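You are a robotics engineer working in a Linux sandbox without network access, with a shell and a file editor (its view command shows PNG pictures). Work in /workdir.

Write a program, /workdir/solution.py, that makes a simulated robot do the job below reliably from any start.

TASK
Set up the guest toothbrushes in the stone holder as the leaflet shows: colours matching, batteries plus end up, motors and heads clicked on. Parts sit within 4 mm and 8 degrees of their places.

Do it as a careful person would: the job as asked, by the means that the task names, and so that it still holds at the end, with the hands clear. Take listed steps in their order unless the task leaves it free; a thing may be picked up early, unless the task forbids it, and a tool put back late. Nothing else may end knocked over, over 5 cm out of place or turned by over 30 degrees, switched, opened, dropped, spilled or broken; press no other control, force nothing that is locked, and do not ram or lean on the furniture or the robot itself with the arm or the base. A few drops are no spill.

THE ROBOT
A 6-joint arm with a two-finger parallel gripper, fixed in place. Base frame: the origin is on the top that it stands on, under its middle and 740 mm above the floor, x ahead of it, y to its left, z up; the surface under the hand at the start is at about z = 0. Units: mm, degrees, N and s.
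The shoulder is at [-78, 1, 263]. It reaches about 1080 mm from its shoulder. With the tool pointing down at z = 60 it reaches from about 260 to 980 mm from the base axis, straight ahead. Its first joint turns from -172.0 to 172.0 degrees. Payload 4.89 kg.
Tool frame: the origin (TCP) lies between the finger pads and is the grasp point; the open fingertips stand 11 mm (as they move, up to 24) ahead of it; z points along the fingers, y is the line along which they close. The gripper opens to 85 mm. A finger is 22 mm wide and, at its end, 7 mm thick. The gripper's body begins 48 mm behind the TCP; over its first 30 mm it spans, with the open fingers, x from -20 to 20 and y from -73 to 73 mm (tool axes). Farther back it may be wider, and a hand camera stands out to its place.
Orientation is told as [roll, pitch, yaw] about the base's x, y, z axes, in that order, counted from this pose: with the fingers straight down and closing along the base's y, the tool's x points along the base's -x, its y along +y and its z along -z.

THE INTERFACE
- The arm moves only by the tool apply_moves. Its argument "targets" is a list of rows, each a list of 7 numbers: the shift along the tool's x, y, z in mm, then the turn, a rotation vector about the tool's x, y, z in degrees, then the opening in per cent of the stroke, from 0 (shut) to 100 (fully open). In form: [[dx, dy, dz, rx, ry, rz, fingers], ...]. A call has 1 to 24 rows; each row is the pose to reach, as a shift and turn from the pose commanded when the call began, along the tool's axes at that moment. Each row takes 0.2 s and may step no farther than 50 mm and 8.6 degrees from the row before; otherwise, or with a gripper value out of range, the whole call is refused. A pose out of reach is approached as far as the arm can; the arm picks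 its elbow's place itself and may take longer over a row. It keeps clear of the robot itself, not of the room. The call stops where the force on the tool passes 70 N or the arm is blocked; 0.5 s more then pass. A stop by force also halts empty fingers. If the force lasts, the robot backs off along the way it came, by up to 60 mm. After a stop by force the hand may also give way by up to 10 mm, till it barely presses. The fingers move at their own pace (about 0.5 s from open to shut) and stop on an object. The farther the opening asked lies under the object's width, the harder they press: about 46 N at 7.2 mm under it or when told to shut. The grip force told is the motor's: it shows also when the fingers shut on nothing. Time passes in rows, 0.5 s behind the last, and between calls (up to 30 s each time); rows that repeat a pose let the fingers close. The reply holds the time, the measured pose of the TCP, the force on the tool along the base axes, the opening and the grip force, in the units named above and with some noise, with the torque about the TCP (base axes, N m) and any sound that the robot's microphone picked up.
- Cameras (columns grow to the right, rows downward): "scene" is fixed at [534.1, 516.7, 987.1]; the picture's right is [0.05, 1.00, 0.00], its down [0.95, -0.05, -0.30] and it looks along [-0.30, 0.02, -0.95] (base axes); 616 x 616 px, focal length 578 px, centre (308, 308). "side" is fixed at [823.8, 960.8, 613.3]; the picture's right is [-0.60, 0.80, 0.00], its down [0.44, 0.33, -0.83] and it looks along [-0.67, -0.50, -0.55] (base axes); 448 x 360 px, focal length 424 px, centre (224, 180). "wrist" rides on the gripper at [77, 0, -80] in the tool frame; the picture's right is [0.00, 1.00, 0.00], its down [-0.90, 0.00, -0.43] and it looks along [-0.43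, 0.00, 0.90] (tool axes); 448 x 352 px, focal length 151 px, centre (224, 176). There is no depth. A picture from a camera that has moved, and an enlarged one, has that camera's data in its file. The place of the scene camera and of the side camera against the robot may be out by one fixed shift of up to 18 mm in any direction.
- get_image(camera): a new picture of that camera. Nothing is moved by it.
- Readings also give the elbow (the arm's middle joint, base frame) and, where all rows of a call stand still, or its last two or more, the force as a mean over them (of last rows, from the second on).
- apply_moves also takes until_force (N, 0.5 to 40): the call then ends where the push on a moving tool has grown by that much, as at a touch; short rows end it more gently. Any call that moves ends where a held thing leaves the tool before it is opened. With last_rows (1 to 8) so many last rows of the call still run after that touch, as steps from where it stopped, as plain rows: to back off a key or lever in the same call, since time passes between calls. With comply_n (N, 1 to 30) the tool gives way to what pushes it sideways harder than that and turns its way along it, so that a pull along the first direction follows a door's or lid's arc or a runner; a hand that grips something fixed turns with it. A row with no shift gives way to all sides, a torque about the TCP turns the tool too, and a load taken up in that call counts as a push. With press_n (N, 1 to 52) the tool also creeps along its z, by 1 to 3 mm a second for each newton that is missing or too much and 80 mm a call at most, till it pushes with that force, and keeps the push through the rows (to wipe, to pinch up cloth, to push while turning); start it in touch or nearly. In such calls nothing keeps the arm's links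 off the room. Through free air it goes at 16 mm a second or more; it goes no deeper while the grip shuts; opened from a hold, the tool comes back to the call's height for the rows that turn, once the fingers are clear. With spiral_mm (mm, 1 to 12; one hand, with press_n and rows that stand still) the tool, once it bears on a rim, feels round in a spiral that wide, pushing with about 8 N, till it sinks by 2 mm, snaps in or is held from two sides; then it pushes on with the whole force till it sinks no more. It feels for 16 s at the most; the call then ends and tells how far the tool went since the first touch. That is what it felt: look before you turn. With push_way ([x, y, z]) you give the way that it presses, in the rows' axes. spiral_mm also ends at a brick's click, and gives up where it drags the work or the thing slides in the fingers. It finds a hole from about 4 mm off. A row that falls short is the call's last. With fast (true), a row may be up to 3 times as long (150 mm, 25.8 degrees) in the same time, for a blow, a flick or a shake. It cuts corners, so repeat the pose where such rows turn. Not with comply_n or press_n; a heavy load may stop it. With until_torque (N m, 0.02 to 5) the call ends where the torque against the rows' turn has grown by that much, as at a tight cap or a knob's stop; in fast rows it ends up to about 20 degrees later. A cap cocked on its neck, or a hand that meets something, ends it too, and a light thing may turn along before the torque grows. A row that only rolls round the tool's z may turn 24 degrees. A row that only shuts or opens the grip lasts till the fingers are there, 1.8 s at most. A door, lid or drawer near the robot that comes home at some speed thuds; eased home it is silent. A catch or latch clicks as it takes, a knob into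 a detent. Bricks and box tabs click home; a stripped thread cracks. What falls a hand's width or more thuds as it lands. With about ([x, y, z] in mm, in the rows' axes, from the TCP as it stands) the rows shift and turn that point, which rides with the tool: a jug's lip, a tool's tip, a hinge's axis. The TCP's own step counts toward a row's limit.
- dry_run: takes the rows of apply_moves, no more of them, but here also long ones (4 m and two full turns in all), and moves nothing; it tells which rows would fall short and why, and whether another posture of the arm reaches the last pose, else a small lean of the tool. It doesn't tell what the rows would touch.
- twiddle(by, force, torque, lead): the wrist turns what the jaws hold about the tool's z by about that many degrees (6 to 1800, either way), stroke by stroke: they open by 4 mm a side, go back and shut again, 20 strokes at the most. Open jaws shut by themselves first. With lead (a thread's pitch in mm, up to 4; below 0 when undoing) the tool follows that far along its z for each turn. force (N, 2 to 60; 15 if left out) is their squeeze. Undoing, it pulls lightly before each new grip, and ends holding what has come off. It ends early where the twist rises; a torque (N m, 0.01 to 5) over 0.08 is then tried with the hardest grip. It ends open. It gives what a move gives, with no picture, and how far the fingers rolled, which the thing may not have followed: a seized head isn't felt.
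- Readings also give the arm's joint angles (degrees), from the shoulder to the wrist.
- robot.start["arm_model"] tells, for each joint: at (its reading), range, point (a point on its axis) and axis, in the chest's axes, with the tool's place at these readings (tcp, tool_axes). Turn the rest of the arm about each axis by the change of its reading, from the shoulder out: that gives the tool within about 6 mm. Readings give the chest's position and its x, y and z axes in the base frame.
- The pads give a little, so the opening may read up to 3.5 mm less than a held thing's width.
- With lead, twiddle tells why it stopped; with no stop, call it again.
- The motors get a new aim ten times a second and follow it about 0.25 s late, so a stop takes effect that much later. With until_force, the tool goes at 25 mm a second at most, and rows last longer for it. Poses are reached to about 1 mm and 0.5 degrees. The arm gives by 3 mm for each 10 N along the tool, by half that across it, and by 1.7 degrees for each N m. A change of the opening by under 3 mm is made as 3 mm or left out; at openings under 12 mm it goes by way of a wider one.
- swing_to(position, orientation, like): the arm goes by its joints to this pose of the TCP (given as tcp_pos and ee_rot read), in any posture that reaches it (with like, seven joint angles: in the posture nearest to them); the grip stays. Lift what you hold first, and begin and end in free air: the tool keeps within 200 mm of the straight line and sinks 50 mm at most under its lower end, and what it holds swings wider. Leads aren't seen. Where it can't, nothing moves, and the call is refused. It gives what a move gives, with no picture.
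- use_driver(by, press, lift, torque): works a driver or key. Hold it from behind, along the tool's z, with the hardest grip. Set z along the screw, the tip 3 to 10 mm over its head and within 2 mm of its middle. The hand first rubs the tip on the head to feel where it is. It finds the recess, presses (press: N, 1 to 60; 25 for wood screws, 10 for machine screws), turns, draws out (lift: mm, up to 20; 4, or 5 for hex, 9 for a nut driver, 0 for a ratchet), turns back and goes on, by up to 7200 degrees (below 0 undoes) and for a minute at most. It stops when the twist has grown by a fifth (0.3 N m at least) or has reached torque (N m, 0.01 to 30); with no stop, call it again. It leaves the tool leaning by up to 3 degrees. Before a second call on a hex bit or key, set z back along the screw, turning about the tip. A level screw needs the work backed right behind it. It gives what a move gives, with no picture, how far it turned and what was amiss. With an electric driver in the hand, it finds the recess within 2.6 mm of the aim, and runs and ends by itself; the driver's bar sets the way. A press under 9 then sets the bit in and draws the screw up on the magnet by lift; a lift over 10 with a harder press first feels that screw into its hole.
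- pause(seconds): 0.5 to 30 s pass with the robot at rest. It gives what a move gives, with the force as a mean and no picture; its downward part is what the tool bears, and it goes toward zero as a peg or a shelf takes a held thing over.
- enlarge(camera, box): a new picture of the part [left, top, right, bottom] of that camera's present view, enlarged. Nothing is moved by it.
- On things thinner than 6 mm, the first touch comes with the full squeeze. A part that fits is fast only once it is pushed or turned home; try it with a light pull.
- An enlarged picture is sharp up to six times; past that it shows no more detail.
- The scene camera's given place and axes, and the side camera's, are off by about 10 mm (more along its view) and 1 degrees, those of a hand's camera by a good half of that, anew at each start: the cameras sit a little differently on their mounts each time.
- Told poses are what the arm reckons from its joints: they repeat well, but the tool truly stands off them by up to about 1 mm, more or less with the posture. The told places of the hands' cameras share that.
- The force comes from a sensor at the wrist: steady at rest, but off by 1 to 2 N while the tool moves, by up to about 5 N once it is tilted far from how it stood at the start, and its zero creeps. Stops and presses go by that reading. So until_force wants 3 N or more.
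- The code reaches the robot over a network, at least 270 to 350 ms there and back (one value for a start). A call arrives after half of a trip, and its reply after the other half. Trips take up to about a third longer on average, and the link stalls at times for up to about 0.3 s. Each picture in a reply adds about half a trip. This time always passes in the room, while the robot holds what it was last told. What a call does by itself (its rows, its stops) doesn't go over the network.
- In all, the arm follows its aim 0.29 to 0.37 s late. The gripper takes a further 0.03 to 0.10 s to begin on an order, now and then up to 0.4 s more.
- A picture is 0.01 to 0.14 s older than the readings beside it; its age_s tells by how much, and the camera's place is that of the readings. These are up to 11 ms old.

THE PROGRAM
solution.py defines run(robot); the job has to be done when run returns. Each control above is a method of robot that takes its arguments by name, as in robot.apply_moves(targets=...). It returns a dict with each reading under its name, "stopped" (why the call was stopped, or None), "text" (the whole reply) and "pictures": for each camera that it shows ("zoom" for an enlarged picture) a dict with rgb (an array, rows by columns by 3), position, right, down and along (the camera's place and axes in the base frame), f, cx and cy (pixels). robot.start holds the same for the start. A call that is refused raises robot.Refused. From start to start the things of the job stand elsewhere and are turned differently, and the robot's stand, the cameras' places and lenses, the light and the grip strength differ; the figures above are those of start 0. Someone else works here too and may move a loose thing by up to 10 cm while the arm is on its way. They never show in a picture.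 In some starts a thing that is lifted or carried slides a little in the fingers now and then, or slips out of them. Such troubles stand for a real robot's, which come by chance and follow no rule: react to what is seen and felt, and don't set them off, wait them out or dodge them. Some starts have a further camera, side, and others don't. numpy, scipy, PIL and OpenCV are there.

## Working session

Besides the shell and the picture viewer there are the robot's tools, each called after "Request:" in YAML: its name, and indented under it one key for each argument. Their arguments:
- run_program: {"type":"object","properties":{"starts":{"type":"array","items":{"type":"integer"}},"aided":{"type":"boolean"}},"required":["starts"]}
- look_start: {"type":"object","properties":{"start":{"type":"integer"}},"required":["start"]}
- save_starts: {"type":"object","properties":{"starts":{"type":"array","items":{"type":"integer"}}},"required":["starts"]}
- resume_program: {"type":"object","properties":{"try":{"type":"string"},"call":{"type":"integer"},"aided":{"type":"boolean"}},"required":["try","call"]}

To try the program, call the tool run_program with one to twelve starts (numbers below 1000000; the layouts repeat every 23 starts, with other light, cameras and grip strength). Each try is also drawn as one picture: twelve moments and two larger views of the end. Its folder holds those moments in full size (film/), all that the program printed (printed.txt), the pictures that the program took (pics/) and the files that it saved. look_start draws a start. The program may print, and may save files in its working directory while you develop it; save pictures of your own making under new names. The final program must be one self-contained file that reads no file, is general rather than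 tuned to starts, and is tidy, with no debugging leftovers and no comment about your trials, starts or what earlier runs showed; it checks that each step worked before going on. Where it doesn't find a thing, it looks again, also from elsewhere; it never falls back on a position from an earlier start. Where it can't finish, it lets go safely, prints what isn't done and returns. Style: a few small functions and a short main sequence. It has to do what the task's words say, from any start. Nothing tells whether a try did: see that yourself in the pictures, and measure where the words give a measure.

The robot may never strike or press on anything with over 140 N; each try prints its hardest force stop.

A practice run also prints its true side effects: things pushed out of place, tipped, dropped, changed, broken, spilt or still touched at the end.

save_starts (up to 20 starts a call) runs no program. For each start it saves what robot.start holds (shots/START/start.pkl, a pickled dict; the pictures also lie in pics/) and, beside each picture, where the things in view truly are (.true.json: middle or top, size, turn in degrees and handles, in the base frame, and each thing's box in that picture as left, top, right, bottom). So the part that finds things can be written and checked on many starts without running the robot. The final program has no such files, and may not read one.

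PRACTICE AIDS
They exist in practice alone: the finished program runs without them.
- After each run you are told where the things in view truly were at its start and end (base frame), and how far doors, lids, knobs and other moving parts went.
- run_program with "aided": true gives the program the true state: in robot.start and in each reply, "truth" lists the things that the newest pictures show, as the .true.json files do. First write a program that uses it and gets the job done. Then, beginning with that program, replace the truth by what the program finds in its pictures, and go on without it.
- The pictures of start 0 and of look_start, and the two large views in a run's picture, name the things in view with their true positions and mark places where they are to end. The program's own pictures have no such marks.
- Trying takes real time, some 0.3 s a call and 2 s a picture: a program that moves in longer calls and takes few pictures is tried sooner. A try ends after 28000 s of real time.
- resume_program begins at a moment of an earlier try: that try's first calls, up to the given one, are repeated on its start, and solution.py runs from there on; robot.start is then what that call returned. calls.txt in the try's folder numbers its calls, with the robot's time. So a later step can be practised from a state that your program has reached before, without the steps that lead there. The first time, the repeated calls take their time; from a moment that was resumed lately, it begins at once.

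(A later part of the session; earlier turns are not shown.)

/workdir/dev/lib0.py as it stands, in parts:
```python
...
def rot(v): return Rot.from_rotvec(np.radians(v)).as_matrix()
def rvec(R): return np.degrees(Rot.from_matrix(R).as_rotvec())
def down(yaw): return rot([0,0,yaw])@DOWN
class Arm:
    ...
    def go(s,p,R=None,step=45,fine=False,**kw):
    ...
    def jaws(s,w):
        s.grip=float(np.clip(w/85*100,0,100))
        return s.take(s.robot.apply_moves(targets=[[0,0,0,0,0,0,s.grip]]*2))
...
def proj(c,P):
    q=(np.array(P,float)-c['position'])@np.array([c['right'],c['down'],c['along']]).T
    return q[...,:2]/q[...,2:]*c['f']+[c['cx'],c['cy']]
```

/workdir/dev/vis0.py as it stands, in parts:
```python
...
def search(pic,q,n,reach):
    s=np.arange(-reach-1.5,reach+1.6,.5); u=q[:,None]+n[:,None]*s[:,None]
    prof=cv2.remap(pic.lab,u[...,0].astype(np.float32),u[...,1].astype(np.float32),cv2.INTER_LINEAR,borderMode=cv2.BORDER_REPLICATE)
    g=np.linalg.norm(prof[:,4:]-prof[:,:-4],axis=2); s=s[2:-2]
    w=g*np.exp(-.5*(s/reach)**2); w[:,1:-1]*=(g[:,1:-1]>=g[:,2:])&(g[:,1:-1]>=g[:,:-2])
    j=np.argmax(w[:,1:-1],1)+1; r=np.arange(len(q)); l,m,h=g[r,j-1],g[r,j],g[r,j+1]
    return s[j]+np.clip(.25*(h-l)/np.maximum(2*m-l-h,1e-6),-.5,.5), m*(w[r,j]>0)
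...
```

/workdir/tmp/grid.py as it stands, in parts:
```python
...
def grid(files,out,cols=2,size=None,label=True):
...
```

View /workdir/tmp/a.png

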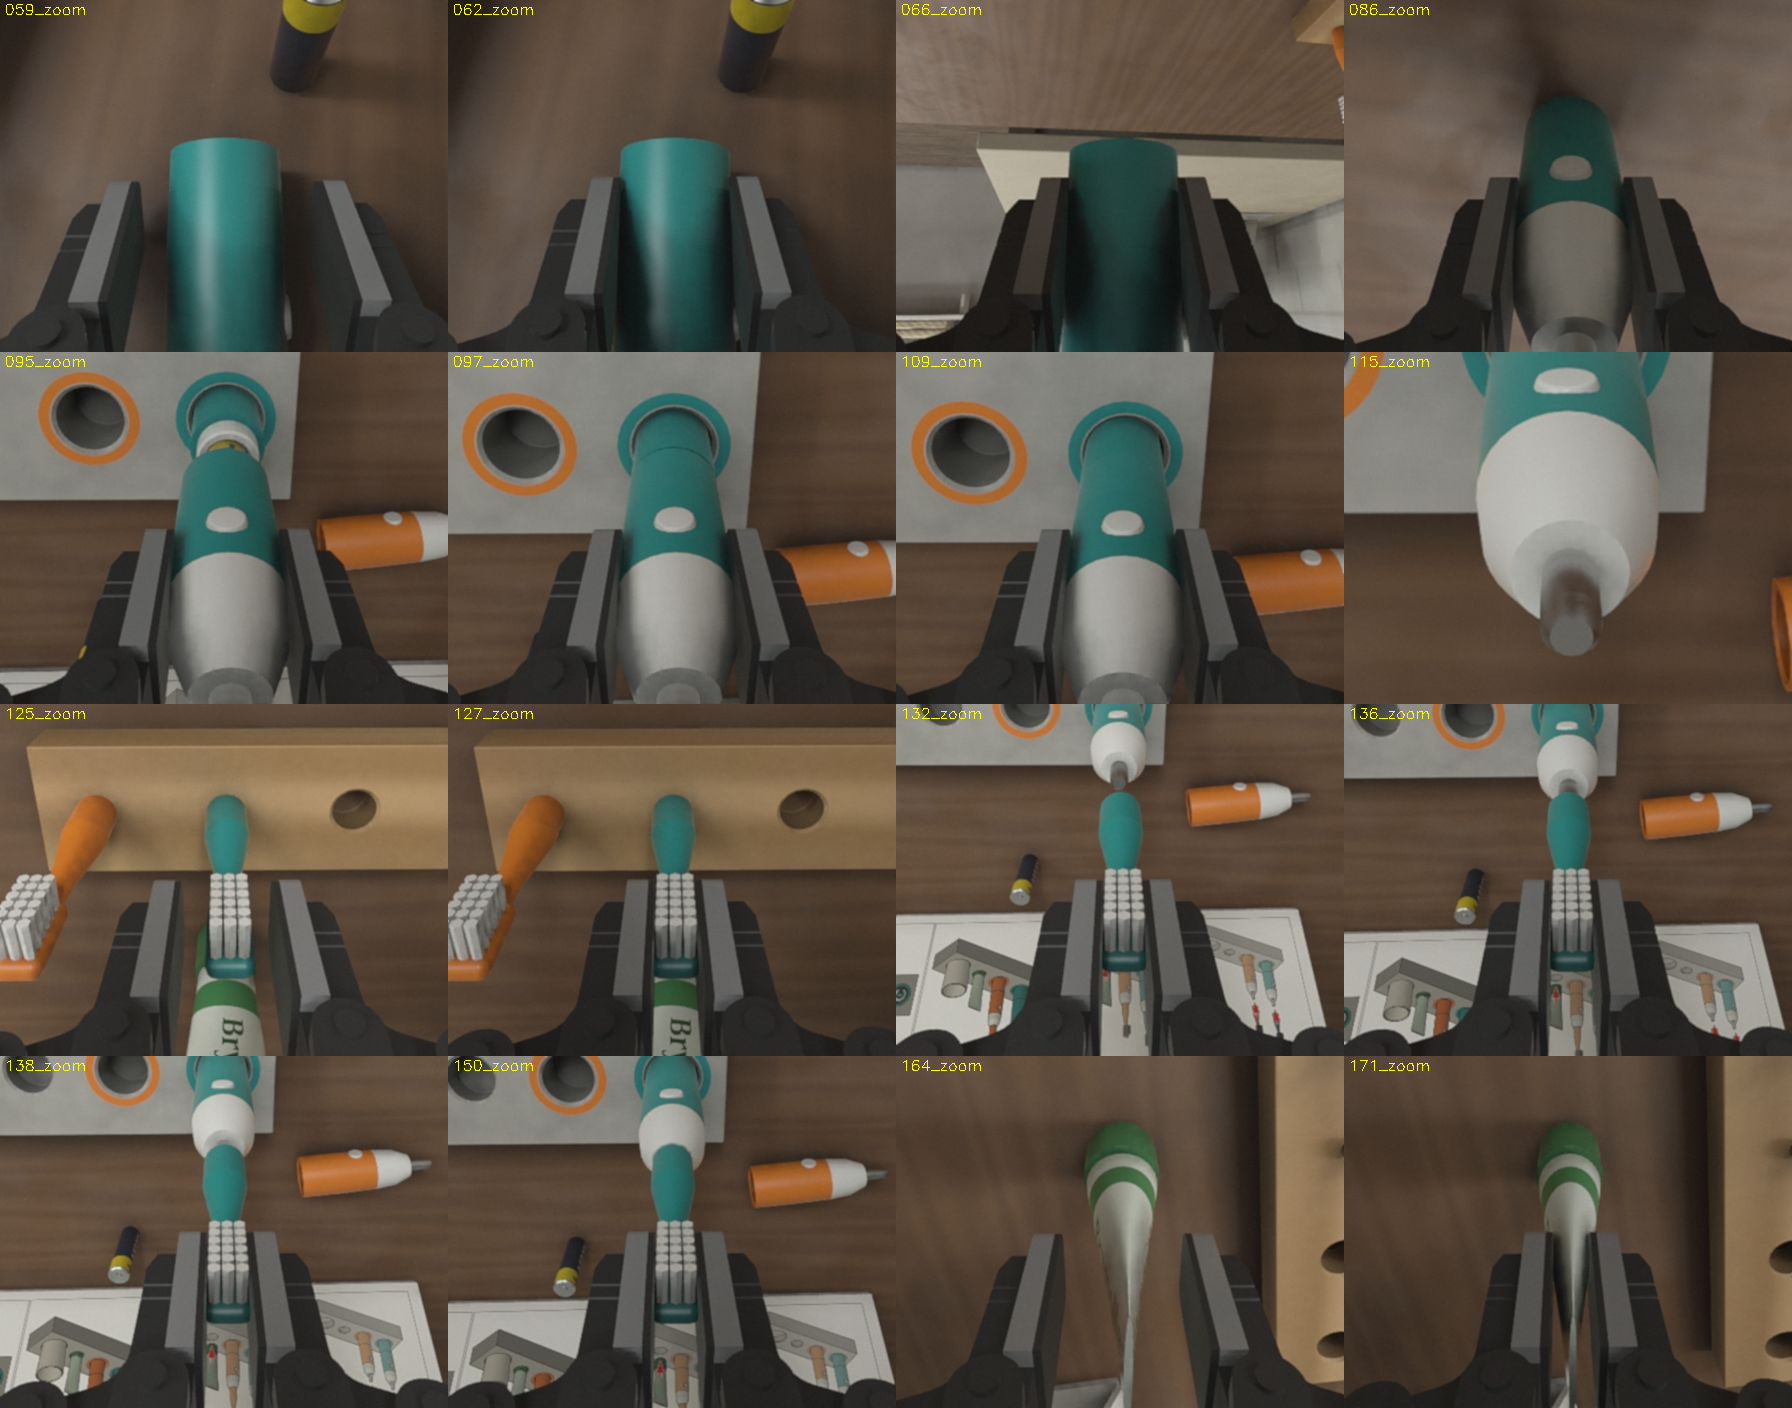

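```bash
cd /workdir
cat > dev/kin.py <<'E'
BASE=np.array([60.,0,263]); UPPER,FORE,SIDE,WRIST,HAND=425,392,134,100,242
def unit(v): return v/np.maximum(np.linalg.norm(v,axis=-1,keepdims=True),1e-9)
def dot(a,b): return np.sum(a*b,-1)
def ik(T):
    z=T[...,:3,2]; c=T[...,:3,3]-HAND*z-BASE
    q1=np.arctan2(c[...,1],c[...,0])-np.arcsin(np.minimum(SIDE/np.hypot(c[...,0],c[...,1]),1))
    er=np.stack([np.cos(q1),np.sin(q1),0*q1],-1); et=np.cross(UP,er); u=unit(np.cross(z,et)); w=c-WRIST*u
    r,h=dot(w,er),w[...,2]
    q3=np.arccos(np.clip((r*r+h*h-UPPER**2-FORE**2)/(2*UPPER*FORE),-1,1))
    q2=np.arctan2(r,h)-np.arctan2(FORE*np.sin(q3),UPPER+FORE*np.cos(q3))
    q4=q2+q3+np.arctan2(u[...,2],dot(u,er))
    q6=np.arctan2(dot(T[...,:3,0],np.cross(u,z)),-dot(T[...,:3,0],u))
    return np.degrees(np.stack([q1,q2,q3,q4,np.arccos(dot(z,et)),q6],-1))
def fk(q):
    q1,q2,q3,q4,q5,q6=np.moveaxis(np.radians(q),-1,0)[...,None]
    er=np.cos(q1)*[1,0,0]+np.sin(q1)*[0,1,0]; et=np.cross(UP,er); way=lambda a:np.sin(a)*er+np.cos(a)*UP
    elbow=BASE+UPPER*way(q2); w=elbow+FORE*way(q2+q3); u=way(q2+q3-q4+np.pi/2)
    z=np.cos(q5)*et+np.sin(q5)*np.cross(et,u); x=np.sin(q6)*np.cross(u,z)-np.cos(q6)*u
    T=np.zeros(x.shape[:-1]+(4,4)); T[...,3,3]=1
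    T[...,:3,:]=np.stack([x,np.cross(z,x),z,w+SIDE*et+WRIST*u+HAND*z],-1)
    return T,elbow,w,w+SIDE*et
E
cat > dev/e7.py <<'E'
import re
def run(robot):
    a=Arm(robot); a.go([-68,600,400]); a.go([250,480,300],down(60)); a.jaws(40)
    T0=np.eye(4); T0[:3,:3]=a.R; T0[:3,3]=a.p; q0=ik(T0); print(q0,a.r['joint angles'],abs(fk(q0)[0]-T0).max())
    rng=np.random.default_rng(0); out=[]
    while len(out)<500:
        rho=rng.uniform(140,330); ph=np.radians(rng.uniform(-10,110)); T=np.eye(4)
        T[:3,3]=[60+rho*np.cos(ph),rho*np.sin(ph),rng.choice([25,60,130,220,320])]
        T[:3,:3]=down(rng.uniform(0,360))@rot([0,rng.choice([0,0,15,-15,30,-30,45,-45]),0]); q=ik(T)
        if abs(fk(q)[0]-T).max()>.1 or not(-30<q[1] and q[2]<162 and abs(q[5])<170 and q[3]<268): continue
        T1=T.copy(); T1[:3,3]+=[120*np.cos(ph),120*np.sin(ph),60]; q1=ik(T1); q1[5]=np.clip(q[5]+(q1[5]-q[5]+180)%360-180,-170,170)
        Q=np.vstack([np.linspace(q0,q1,7)[1:],np.linspace(q1,q,19)[1:]]); D=np.linalg.inv(T0)@fk(Q)[0]
        r=robot.dry_run(targets=[[*map(float,d[:3,3]),*map(float,rvec(d[:3,:3])),47] for d in D])
        out.append((Q,r['text']))
    pickle.dump(out,open('dry.pkl','wb'))
    print(r)
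E
cat dev/lib0.py dev/kin.py dev/e7.py > solution.py
python3 - <<'E'
import pickle,cv2,numpy as np,sys
sys.path[:0]=['dev','tmp']
from lib0 import proj; from grid import grid
ims=[]
for i,c in ((0,'side'),(5,'scene'),(4,'scene'),(14,'side'),(12,'side'),(13,'side')):
    p=pickle.load(open(f'shots/{i}/start.pkl','rb'))['pictures'][c]; im=cv2.resize(p['rgb'][:,:,::-1],None,fx=2,fy=2); im=(255*(im/255)**.6).astype(np.uint8)
    P=np.array([[-120,-120,100],[180,-120,100],[180,120,100],[-120,120,100]]); cv2.polylines(im,[(proj(p,P)*2).astype(np.int32)],True,(255,0,255))
    A=np.linspace(0,6.3,50); cv2.polylines(im,[(proj(p,np.c_[120*np.cos(A),120*np.sin(A),0*A])*2).astype(np.int32)],True,(0,255,255))
    u,v=(proj(p,[30,0,60])*2).astype(int); im=cv2.copyMakeBorder(im,600,600,600,600,0); ims.append(im[v+350:v+850,u+300:u+900])
grid(ims,'tmp/a.png',3)
E
```

```text
(no output)
```

Request:
run_program:
  starts: [0]
  aided: true

```text
start 0: the program ran to its end; ended at 191 s after 503 calls; force stops 0; side effects: none; picture: runs/012_start0/film.png
truly, at the start (base frame, mm): stone holder middle [216.0, 516.0, 19.0], turned 83.0 degrees; brush handle middle [162.0, 319.0, 34.0], turned -5.0 degrees; battery middle [75.0, 515.0, 25.0], turned 2.0 degrees; brush handle middle [84.0, 162.0, 34.0], turned -30.0 degrees; battery middle [249.0, 854.0, 25.0], turned 68.0 degrees; travel toothpaste middle [76.0, 830.0, 49.0], turned 73.0 degrees; rinsing cup middle [365.0, 505.0, 38.0], turned -90.0 degrees; brush motor middle [94.0, 591.0, 14.0], turned 92.0 degrees; brush head middle [154.0, 818.0, 58.0], turned 82.0 degrees; brush motor middle [115.0, 339.0, 14.0], turned -91.0 degrees; brush head middle [161.0, 864.0, 58.0], turned 82.0 degrees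; leaflet middle [-73.0, 513.0, 133.0], turned 84.0 degrees; peg block middle [149.0, 796.0, 16.0], turned 82.0 degrees
truly, at the end (base frame, mm): stone holder middle [216.0, 516.0, 19.0], turned 83.0 degrees; brush handle middle [162.0, 319.0, 34.0], turned -5.0 degrees; battery middle [75.0, 515.0, 25.0], turned 2.0 degrees; brush handle middle [84.0, 162.0, 34.0], turned -30.0 degrees; battery middle [249.0, 854.0, 25.0], turned 68.0 degrees; travel toothpaste middle [76.0, 830.0, 49.0], turned 73.0 degrees; rinsing cup middle [365.0, 505.0, 38.0], turned -90.0 degrees; brush motor middle [94.0, 591.0, 14.0], turned 92.0 degrees; brush head middle [154.0, 818.0, 58.0], turned 82.0 degrees; brush motor middle [115.0, 339.0, 14.0], turned -91.0 degrees; brush head middle [161.0, 864.0, 58.0], turned 82.0 degrees; leaflet middle [-73.0, 513.0, 133.0], turned 84.0 degrees; peg block middle [149.0, 796.0, 16.0], turned 82.0 degrees
[ 53.2555935    4.63439311 107.02742969 111.53902667  89.81312805
  -6.74443222] [53.3, 4.7, 0.0, 107.0, 111.5, 89.9, -6.7] 1.1368683772161603e-13
{'stopped': None, 'text': 'every row is in reach', 'every row is in reach': '', 'truth': [{'name': 'stone holder', 'centre': [216.0, 516.0, 19.0], 'size': [240.0, 80.0, 38.0], 'yaw': 83.0, 'tilt': 0, 'foot_top_z': [0.0, 38.0]}, {'name': 'brush handle', 'centre': [162.0, 319.0, 34.0], 'size': [28.0, 28.0, 68.0], 'yaw': -5.0, 'tilt': 0, 'foot_top_z': [0.0, 68.0]}, {'name': 'battery', 'centre': [75.0, 515.0, 25.0], 'size': [14.0, 14.0, 50.0], 'yaw': 2.0, 'tilt': 0, 'foot_top_z': [0.0, 51.0]}, {'name': 'brush handle', 'centre': [84.0, 162.0, 34.0], 'size': [28.0, 28.0, 68.0], 'yaw': -30.0, 'tilt': 0, 'foot_top_z': [0.0, 68.0]}, {'name': 'battery', 'centre': [249.0, 854.0, 25.0], 'size': [14.0, 14.0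, 50.0], 'yaw': 68.0, 'tilt': 0, 'foot_top_z': [0.0, 51.0]}, {'name': 'travel toothpaste', 'centre': [76.0, 830.0, 49.0], 'size': [33.0, 25.0, 97.0], 'yaw': 73.0, 'tilt': 0, 'foot_top_z': [0.0, 97.0]}, {'name': 'rinsing cup', 'centre': [365.0, 505.0, 38.0], 'size': [54.0, 53.0, 75.0], 'yaw': -90.0, 'tilt': 0, 'foot_top_z': [0.0, 75.0]}, {'name': 'brush motor', 'centre': [94.0, 591.0, 14.0], 'size': [28.0, 28.0, 90.0], 'yaw': 92.0, 'tilt': 91, 'foot_top_z': [-1.0, 28.0]}, {'name': 'brush head', 'centre': [154.0, 818.0, 58.0], 'size': [14.0, 19.0, 75.0], 'yaw': 82.0, 'tilt': 0, 'foot_top_z': [20.0, 95.0]}, {'name': 'brush motor', 'centre': [115.0, 339.0, 14.0], 'size': [28.0, 28.0, 90.0], 'yaw': -91.0, 'tilt': 91, 'foot_top_z': [-1.0, 28.0]}, {'name': 'brush head', 'centre': [161.0, 864.0, 58.0], 'size': [14.0, 19.0, 75.0], 'yaw': 82.0, 'tilt': 0, 'foot_top_z': [20.0, 95.0]}, {'name': 'leaflet', 'centre': [-73.0, 513.0, 133.0], 'size': [420.0, 193.0, 265.0], 'yaw': 84.0, 'tilt': 0, 'foot_top_z': [0.0, 265.0]}, {'name': 'peg block', 'centre': [149.0, 796.0, 16.0], 'size': [180.0, 50.0, 32.0], 'yaw': 82.0, 'tilt': 0, 'foot_top_z': [0.0, 32.0]}], 'pictures': {}}
```

View /workdir/tmp/a.png

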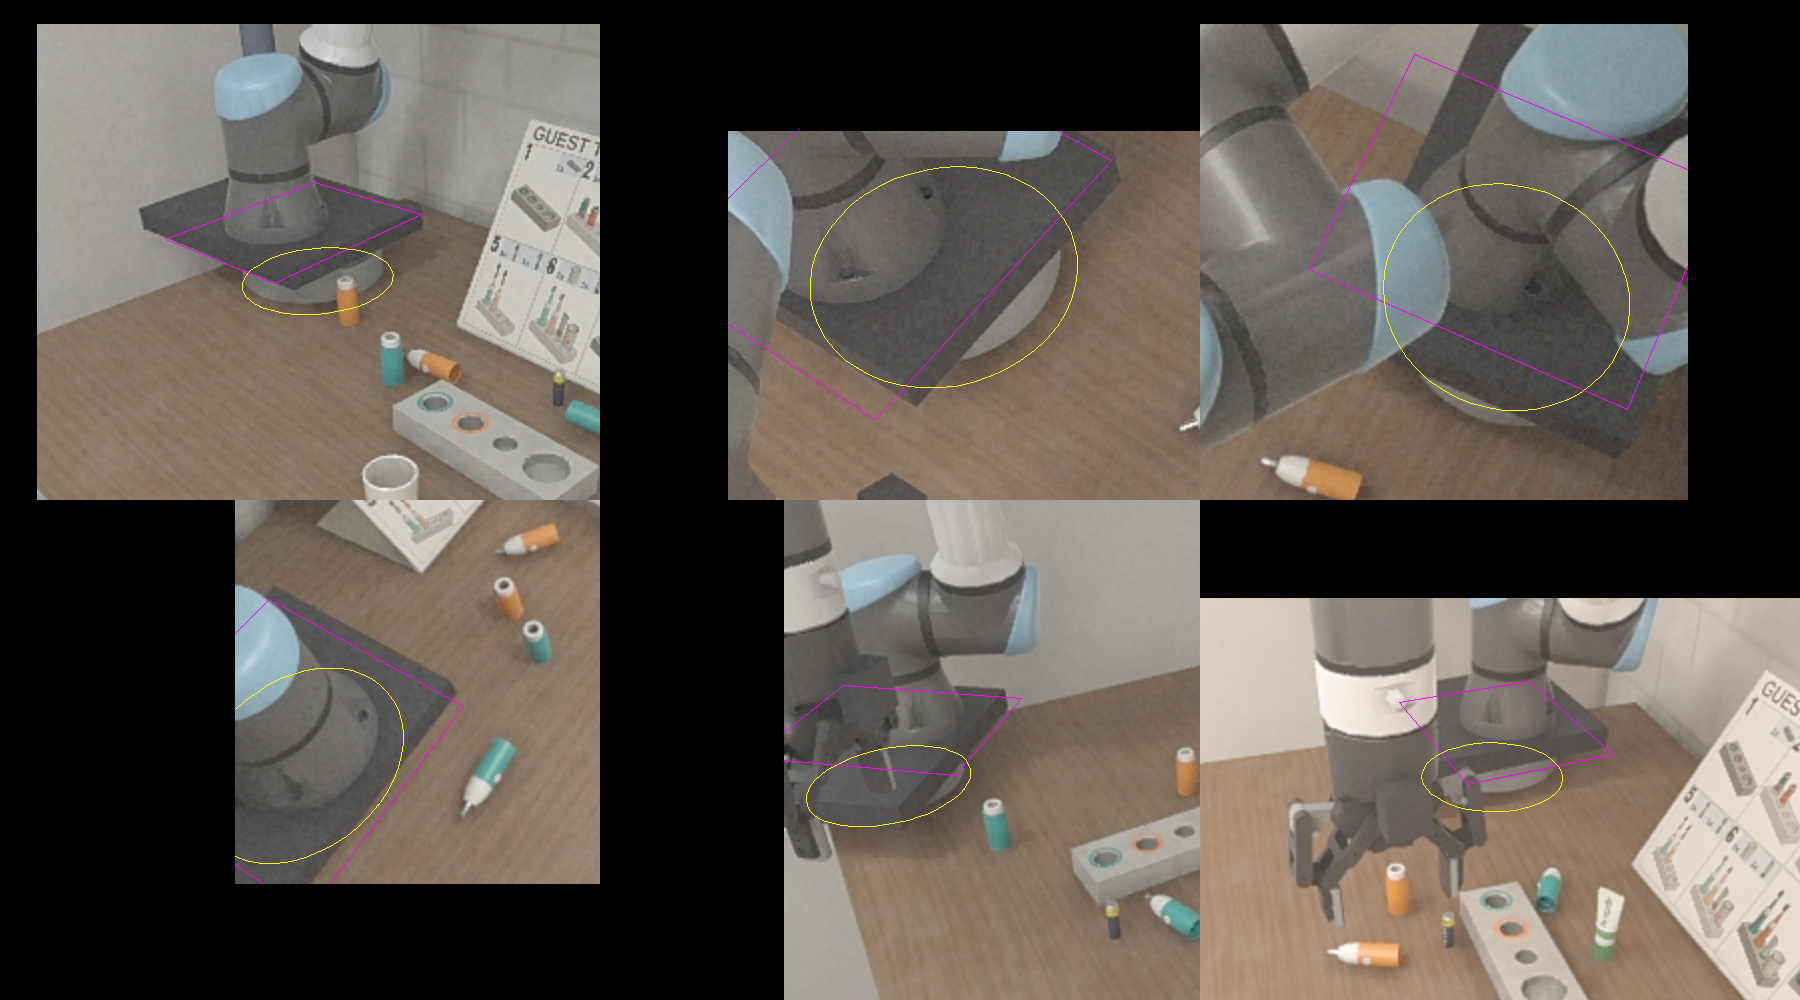

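```bash
cd /workdir; cat > dev/dry.py <<'E'
import sys,re,pickle; sys.path[:0]=['dev']
from lib0 import *; exec(open('dev/kin.py').read())
np.set_printoptions(precision=0,suppress=True,linewidth=200)
D=pickle.load(open('runs/012_start0/dry.pkl','rb'))
from collections import Counter
print(Counter(re.sub(r'[-\d., ]+',' ',t.split('(')[1].split(';')[0]) if '(' in t else t for _,t in D))
good=[];bad=[]
for Q,t in D:
    m=re.search(r'fall short: row (\d+)',t); k=int(m.group(1))-1 if m else 24
    good+=list(Q[:k]); 
    if m: bad.append(Q[k])
good=np.array(good);bad=np.array(bad); print(len(good),len(bad))
def feats(Q):
    T,e,w,w2=fk(Q); z=T[:,:3,2]; p=T[:,:3,3]; c=p-242*z
    ax=lambda P: np.hypot(np.hypot(P[:,0]-60,P[:,1]),np.maximum(P[:,2]-263,0))
    pl=lambda P: np.linalg.norm(np.maximum(abs(P-[10,0,85])-[150,130,15],0),axis=1)
    return np.c_[ax(w),ax(w2),ax(c),ax(p-120*z),ax(p),pl(w),pl(w2),pl(c),pl(p-160*z),pl(p-110*z),pl(p-60*z),pl(p),pl(p+T[:,:3,:3]@[84,0,-96]),ax(p+T[:,:3,:3]@[84,0,-96]),180-Q[:,2]]
print('ax: w w2 c body tcp | plate: w w2 c 160 110 60 tcp cam | axcam, 180-q3')
G=feats(good);B=feats(bad); mn=G.min(0); print(mn); print((B<mn).sum(0)); print((B<mn+8).sum(0),(G<mn+8).sum(0))
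un=~(B<mn+8).any(1); print(un.sum(),(G<mn+8).any(1).sum())
print(np.c_[B[un]-mn,bad[un]][:40])
pickle.dump((good,bad),open('tmp/gb.pkl','wb'))
E
python3 dev/dry.py
```

```text
Counter({'every row is in reach': 378, "row : the arm would meet the robot's body": 75, 'row : joint at its end ': 47})
10588 122
ax: w w2 c body tcp | plate: w w2 c 160 110 60 tcp cam | axcam, 180-q3
[145. 198. 260. 200. 140.  74.  95. 134.  90.  55.  27.  14.  51. 117.  20.]
[17 17  3  0  0  0  1  1  1  0  0  0  0  0 16]
[28 28  9  0  0  1  1  1  1  0  0  1  1  1 34] [ 28  39  14   4   7   3   9   4   2   2   2   3   7   2 622]
87 629
[[ 185.  159.  164.  154.  178.  330.  319.  312.  288.  281.  270.  236.  263.  250.   28.   75.  -15.  132.  112.  120.  101.]
 [ 310.  277.  269.  238.  219.  385.  374.  355.  325.  315.  299.  260.  336.  361.   48.   -6.   16.  112.   88.  112.  156.]
 [ 257.  227.  222.  203.  210.  398.  373.  351.  318.  306.  289.  249.  338.  346.   39.   21.  -10.  121.   97.   93.  170.]
 [ 179.  153.  140.  120.  122.  290.  288.  239.  206.  195.  178.  139.  211.  261.   27.   48.   -6.  133.   97.   93.  170.]
 [ 182.  156.  159.  171.  219.  329.  325.  310.  289.  288.  283.  262.  255.  245.   27.   56.  -17.  133.  110.   76. -113.]
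 [ 258.  227.  242.  251.  290.  387.  389.  401.  383.  383.  380.  361.  421.  381.   39.  -22.   -6.  121.  115.   90.  109.]
 [ 161.  137.  144.  150.  194.  320.  308.  293.  264.  256.  245.  215.  216.  152.   24.   39.  -20.  136.  116.   90.   -4.]
 [ 174.  149.  148.  131.  147.  321.  316.  295.  262.  249.  232.  192.  260.  189.   26.   55.  -17.  134.  107.  118.  -70.]
 [ 145.  122.  126.  116.  143.  294.  288.  273.  242.  232.  215.  176.  240.  179.   21.   60.  -17.  139.  114.  119.  -76.]
 [ 333.  299.  301.  284.  283.  409.  380.  373.  345.  337.  325.  293.  379.  427.   52.    9.   16.  109.   96.   98.  166.]
 [ 255.  225.  247.  267.  296.  301.  276.  290.  274.  276.  277.  265.  343.  425.   39.   24.   17.  121.  124.   94.  165.]
 [ 167.  143.  162.  189.  247.  288.  262.  268.  248.  248.  246.  231.  307.  351.   25.   21.   -5.  135.  130.   90.  142.]
 [  62.   50.   66.   82.  146.  223.  209.  216.  204.  205.  199.  176.  246.  186.    9.   69.  -17.  151.  143.  134. -103.]
 [  73.   58.   31.   17.   24.  208.  202.  123.   96.   88.   73.   34.  118.   51.   11.   47.   -9.  149.   95.   88.    2.]
 [ 385.  349.  310.  257.  213.  510.  484.  431.  398.  387.  371.  332.  366.  350.   61.   18.    2.   99.   61.  113.  155.]
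 [ 278.  246.  261.  265.  292.  370.  340.  348.  326.  323.  318.  295.  380.  421.   42.   10.    9.  118.  112.   94.  166.]
 [ 154.  130.  142.  148.  184.  284.  285.  286.  261.  256.  248.  223.  291.  285.   23.  -24.   -8.  137.  122.  103.  118.]
 [ 155.  131.   79.   53.   66.  318.  317.  238.  216.  211.  199.  163.  242.  120.   23.  -43.  -22.  137.   72.   80.   11.]
 [ 279.  247.  254.  239.  226.  331.  317.  316.  291.  286.  277.  250.  314.  362.   42.   -4.   22.  118.  104.  104.  134.]
 [ 187.  160.  155.  138.  153.  336.  327.  305.  271.  259.  242.  203.  228.  138.   28.   70.  -17.  132.  102.   97.  -25.]
 [ 177.  151.  148.  130.  147.  336.  324.  294.  259.  245.  227.  184.  265.  266.   26.   39.  -20.  134.  105.  102.  128.]
 [ 238.  208.  191.  162.  158.  384.  372.  339.  316.  310.  297.  260.  339.  236.   36.   77.  -14.  124.   89.  130.  -59.]
 [ 199.  172.  195.  213.  264.  343.  329.  353.  350.  358.  360.  343.  305.  266.   30.   79.  -14.  130.  132.  133.   68.]
 [  84.   68.   90.  120.  193.  236.  221.  239.  228.  232.  233.  220.  271.  237.   12.   76.  -15.  148.  148.  116. -122.]
 [ 289.  257.  260.  248.  263.  443.  437.  428.  400.  392.  380.  346.  395.  323.   44.   54.  -16.  116.   99.   90.   66.]
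 [ 126.  105.  135.  211.  293.  187.  192.  229.  244.  270.  296.  315.  325.  358.   19.  -18.   16.  141.  162.   76.  110.]
 [ 285.  253.  245.  218.  212.  440.  435.  417.  382.  370.  352.  309.  384.  333.   43.   60.  -17.  117.   92.  103.  120.]
 [ 173.  148.  168.  196.  253.  293.  291.  308.  295.  299.  302.  292.  336.  332.   26.  -17.   -4.  134.  131.   90.  107.]
 [ 252.  222.  227.  202.  180.  267.  243.  228.  199.  192.  182.  156.  234.  327.   38.   25.   25.  122.  105.  109.  160.]
 [ 197.  170.  183.  194.  239.  337.  320.  323.  300.  296.  290.  266.  264.  261.   29.   84.  -12.  131.  118.   90.   56.]
 [ 244.  214.  193.  153.  134.  385.  363.  321.  287.  274.  254.  209.  273.  170.   37.   91.  -11.  123.   85.  104.  -26.]
 [ 211.  183.  189.  179.  200.  342.  318.  307.  288.  286.  278.  252.  303.  240.   31.   94.   -9.  129.  110.  119.  -72.]
 [ 262.  232.  177.  119.   66.  414.  404.  332.  298.  285.  268.  227.  255.  214.   40.   75.  -15.  120.   62.  105.  164.]
 [ 301.  268.  258.  228.  219.  427.  399.  374.  340.  327.  309.  267.  343.  357.   46.   13.   -2.  114.   88.   97.  137.]
 [ 180.  155.  185.  240.  300.  241.  224.  262.  266.  283.  301.  310.  349.  401.   27.   -2.   17.  133.  151.   90.  139.]
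 [ 137.  115.  131.  156.  213.  279.  269.  280.  262.  263.  263.  249.  311.  311.   20.  -12.  -10.  140.  129.   90.  127.]
 [ 229.  200.  197.  182.  196.  377.  366.  351.  333.  330.  321.  288.  363.  271.   34.   75.  -15.  126.  100.  134.  -75.]
 [ 337.  303.  277.  232.  199.  426.  403.  358.  323.  310.  291.  249.  307.  345.   52.   25.    8.  108.   74.  110.  159.]
 [ 187.  160.  182.  211.  268.  306.  287.  306.  293.  297.  300.  289.  360.  375.   28.   -2.   -2.  132.  131.   90.  153.]
 [ 228.  199.  210.  212.  242.  345.  338.  343.  320.  316.  310.  286.  358.  358.   34.  -12.   -1.  126.  113.   95.  131.]]
```

```bash
cd /workdir && ls . dev tmp runs
```

```text
.:
dev
pics
runs
shots
solution.py
start0
tmp

dev:
dims1.py
dims2.py
dry.py
e1.py
e2.py
e3.py
e4.py
e5.py
e6.py
e7.py
ecommon.py
kin.py
lib0.py
vis0.py

runs:
004_start0
005_start0
006_start0
007_start0
008_start0
009_start0
010_start0
011_start0
012_start0

tmp:
a.png
b.png
fix0.pkl
gb.pkl
grid.py
m0.png
m1.png
m2.png
m3.png
mont.py
showlog.py
tr.py
Motion: steps <1mm ignored; long moves err ~0.5-1mm (commanded==measured afterwards), 2mm moves err 0.15, pure z moves lateral err 0.15. tip ahead of TCP = 11+sqrt(57.5^2-(w/2-5.7)^2)-44
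Seats: handle foot z=8, battery foot z=38 (drops in, loose). until_force stop text: 'the force on the tool changed by as much as was asked' (then relaxes)
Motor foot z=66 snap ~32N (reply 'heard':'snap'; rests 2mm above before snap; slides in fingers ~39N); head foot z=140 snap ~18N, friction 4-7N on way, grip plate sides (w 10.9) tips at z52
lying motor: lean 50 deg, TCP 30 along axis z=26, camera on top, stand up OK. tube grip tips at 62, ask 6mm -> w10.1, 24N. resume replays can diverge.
```

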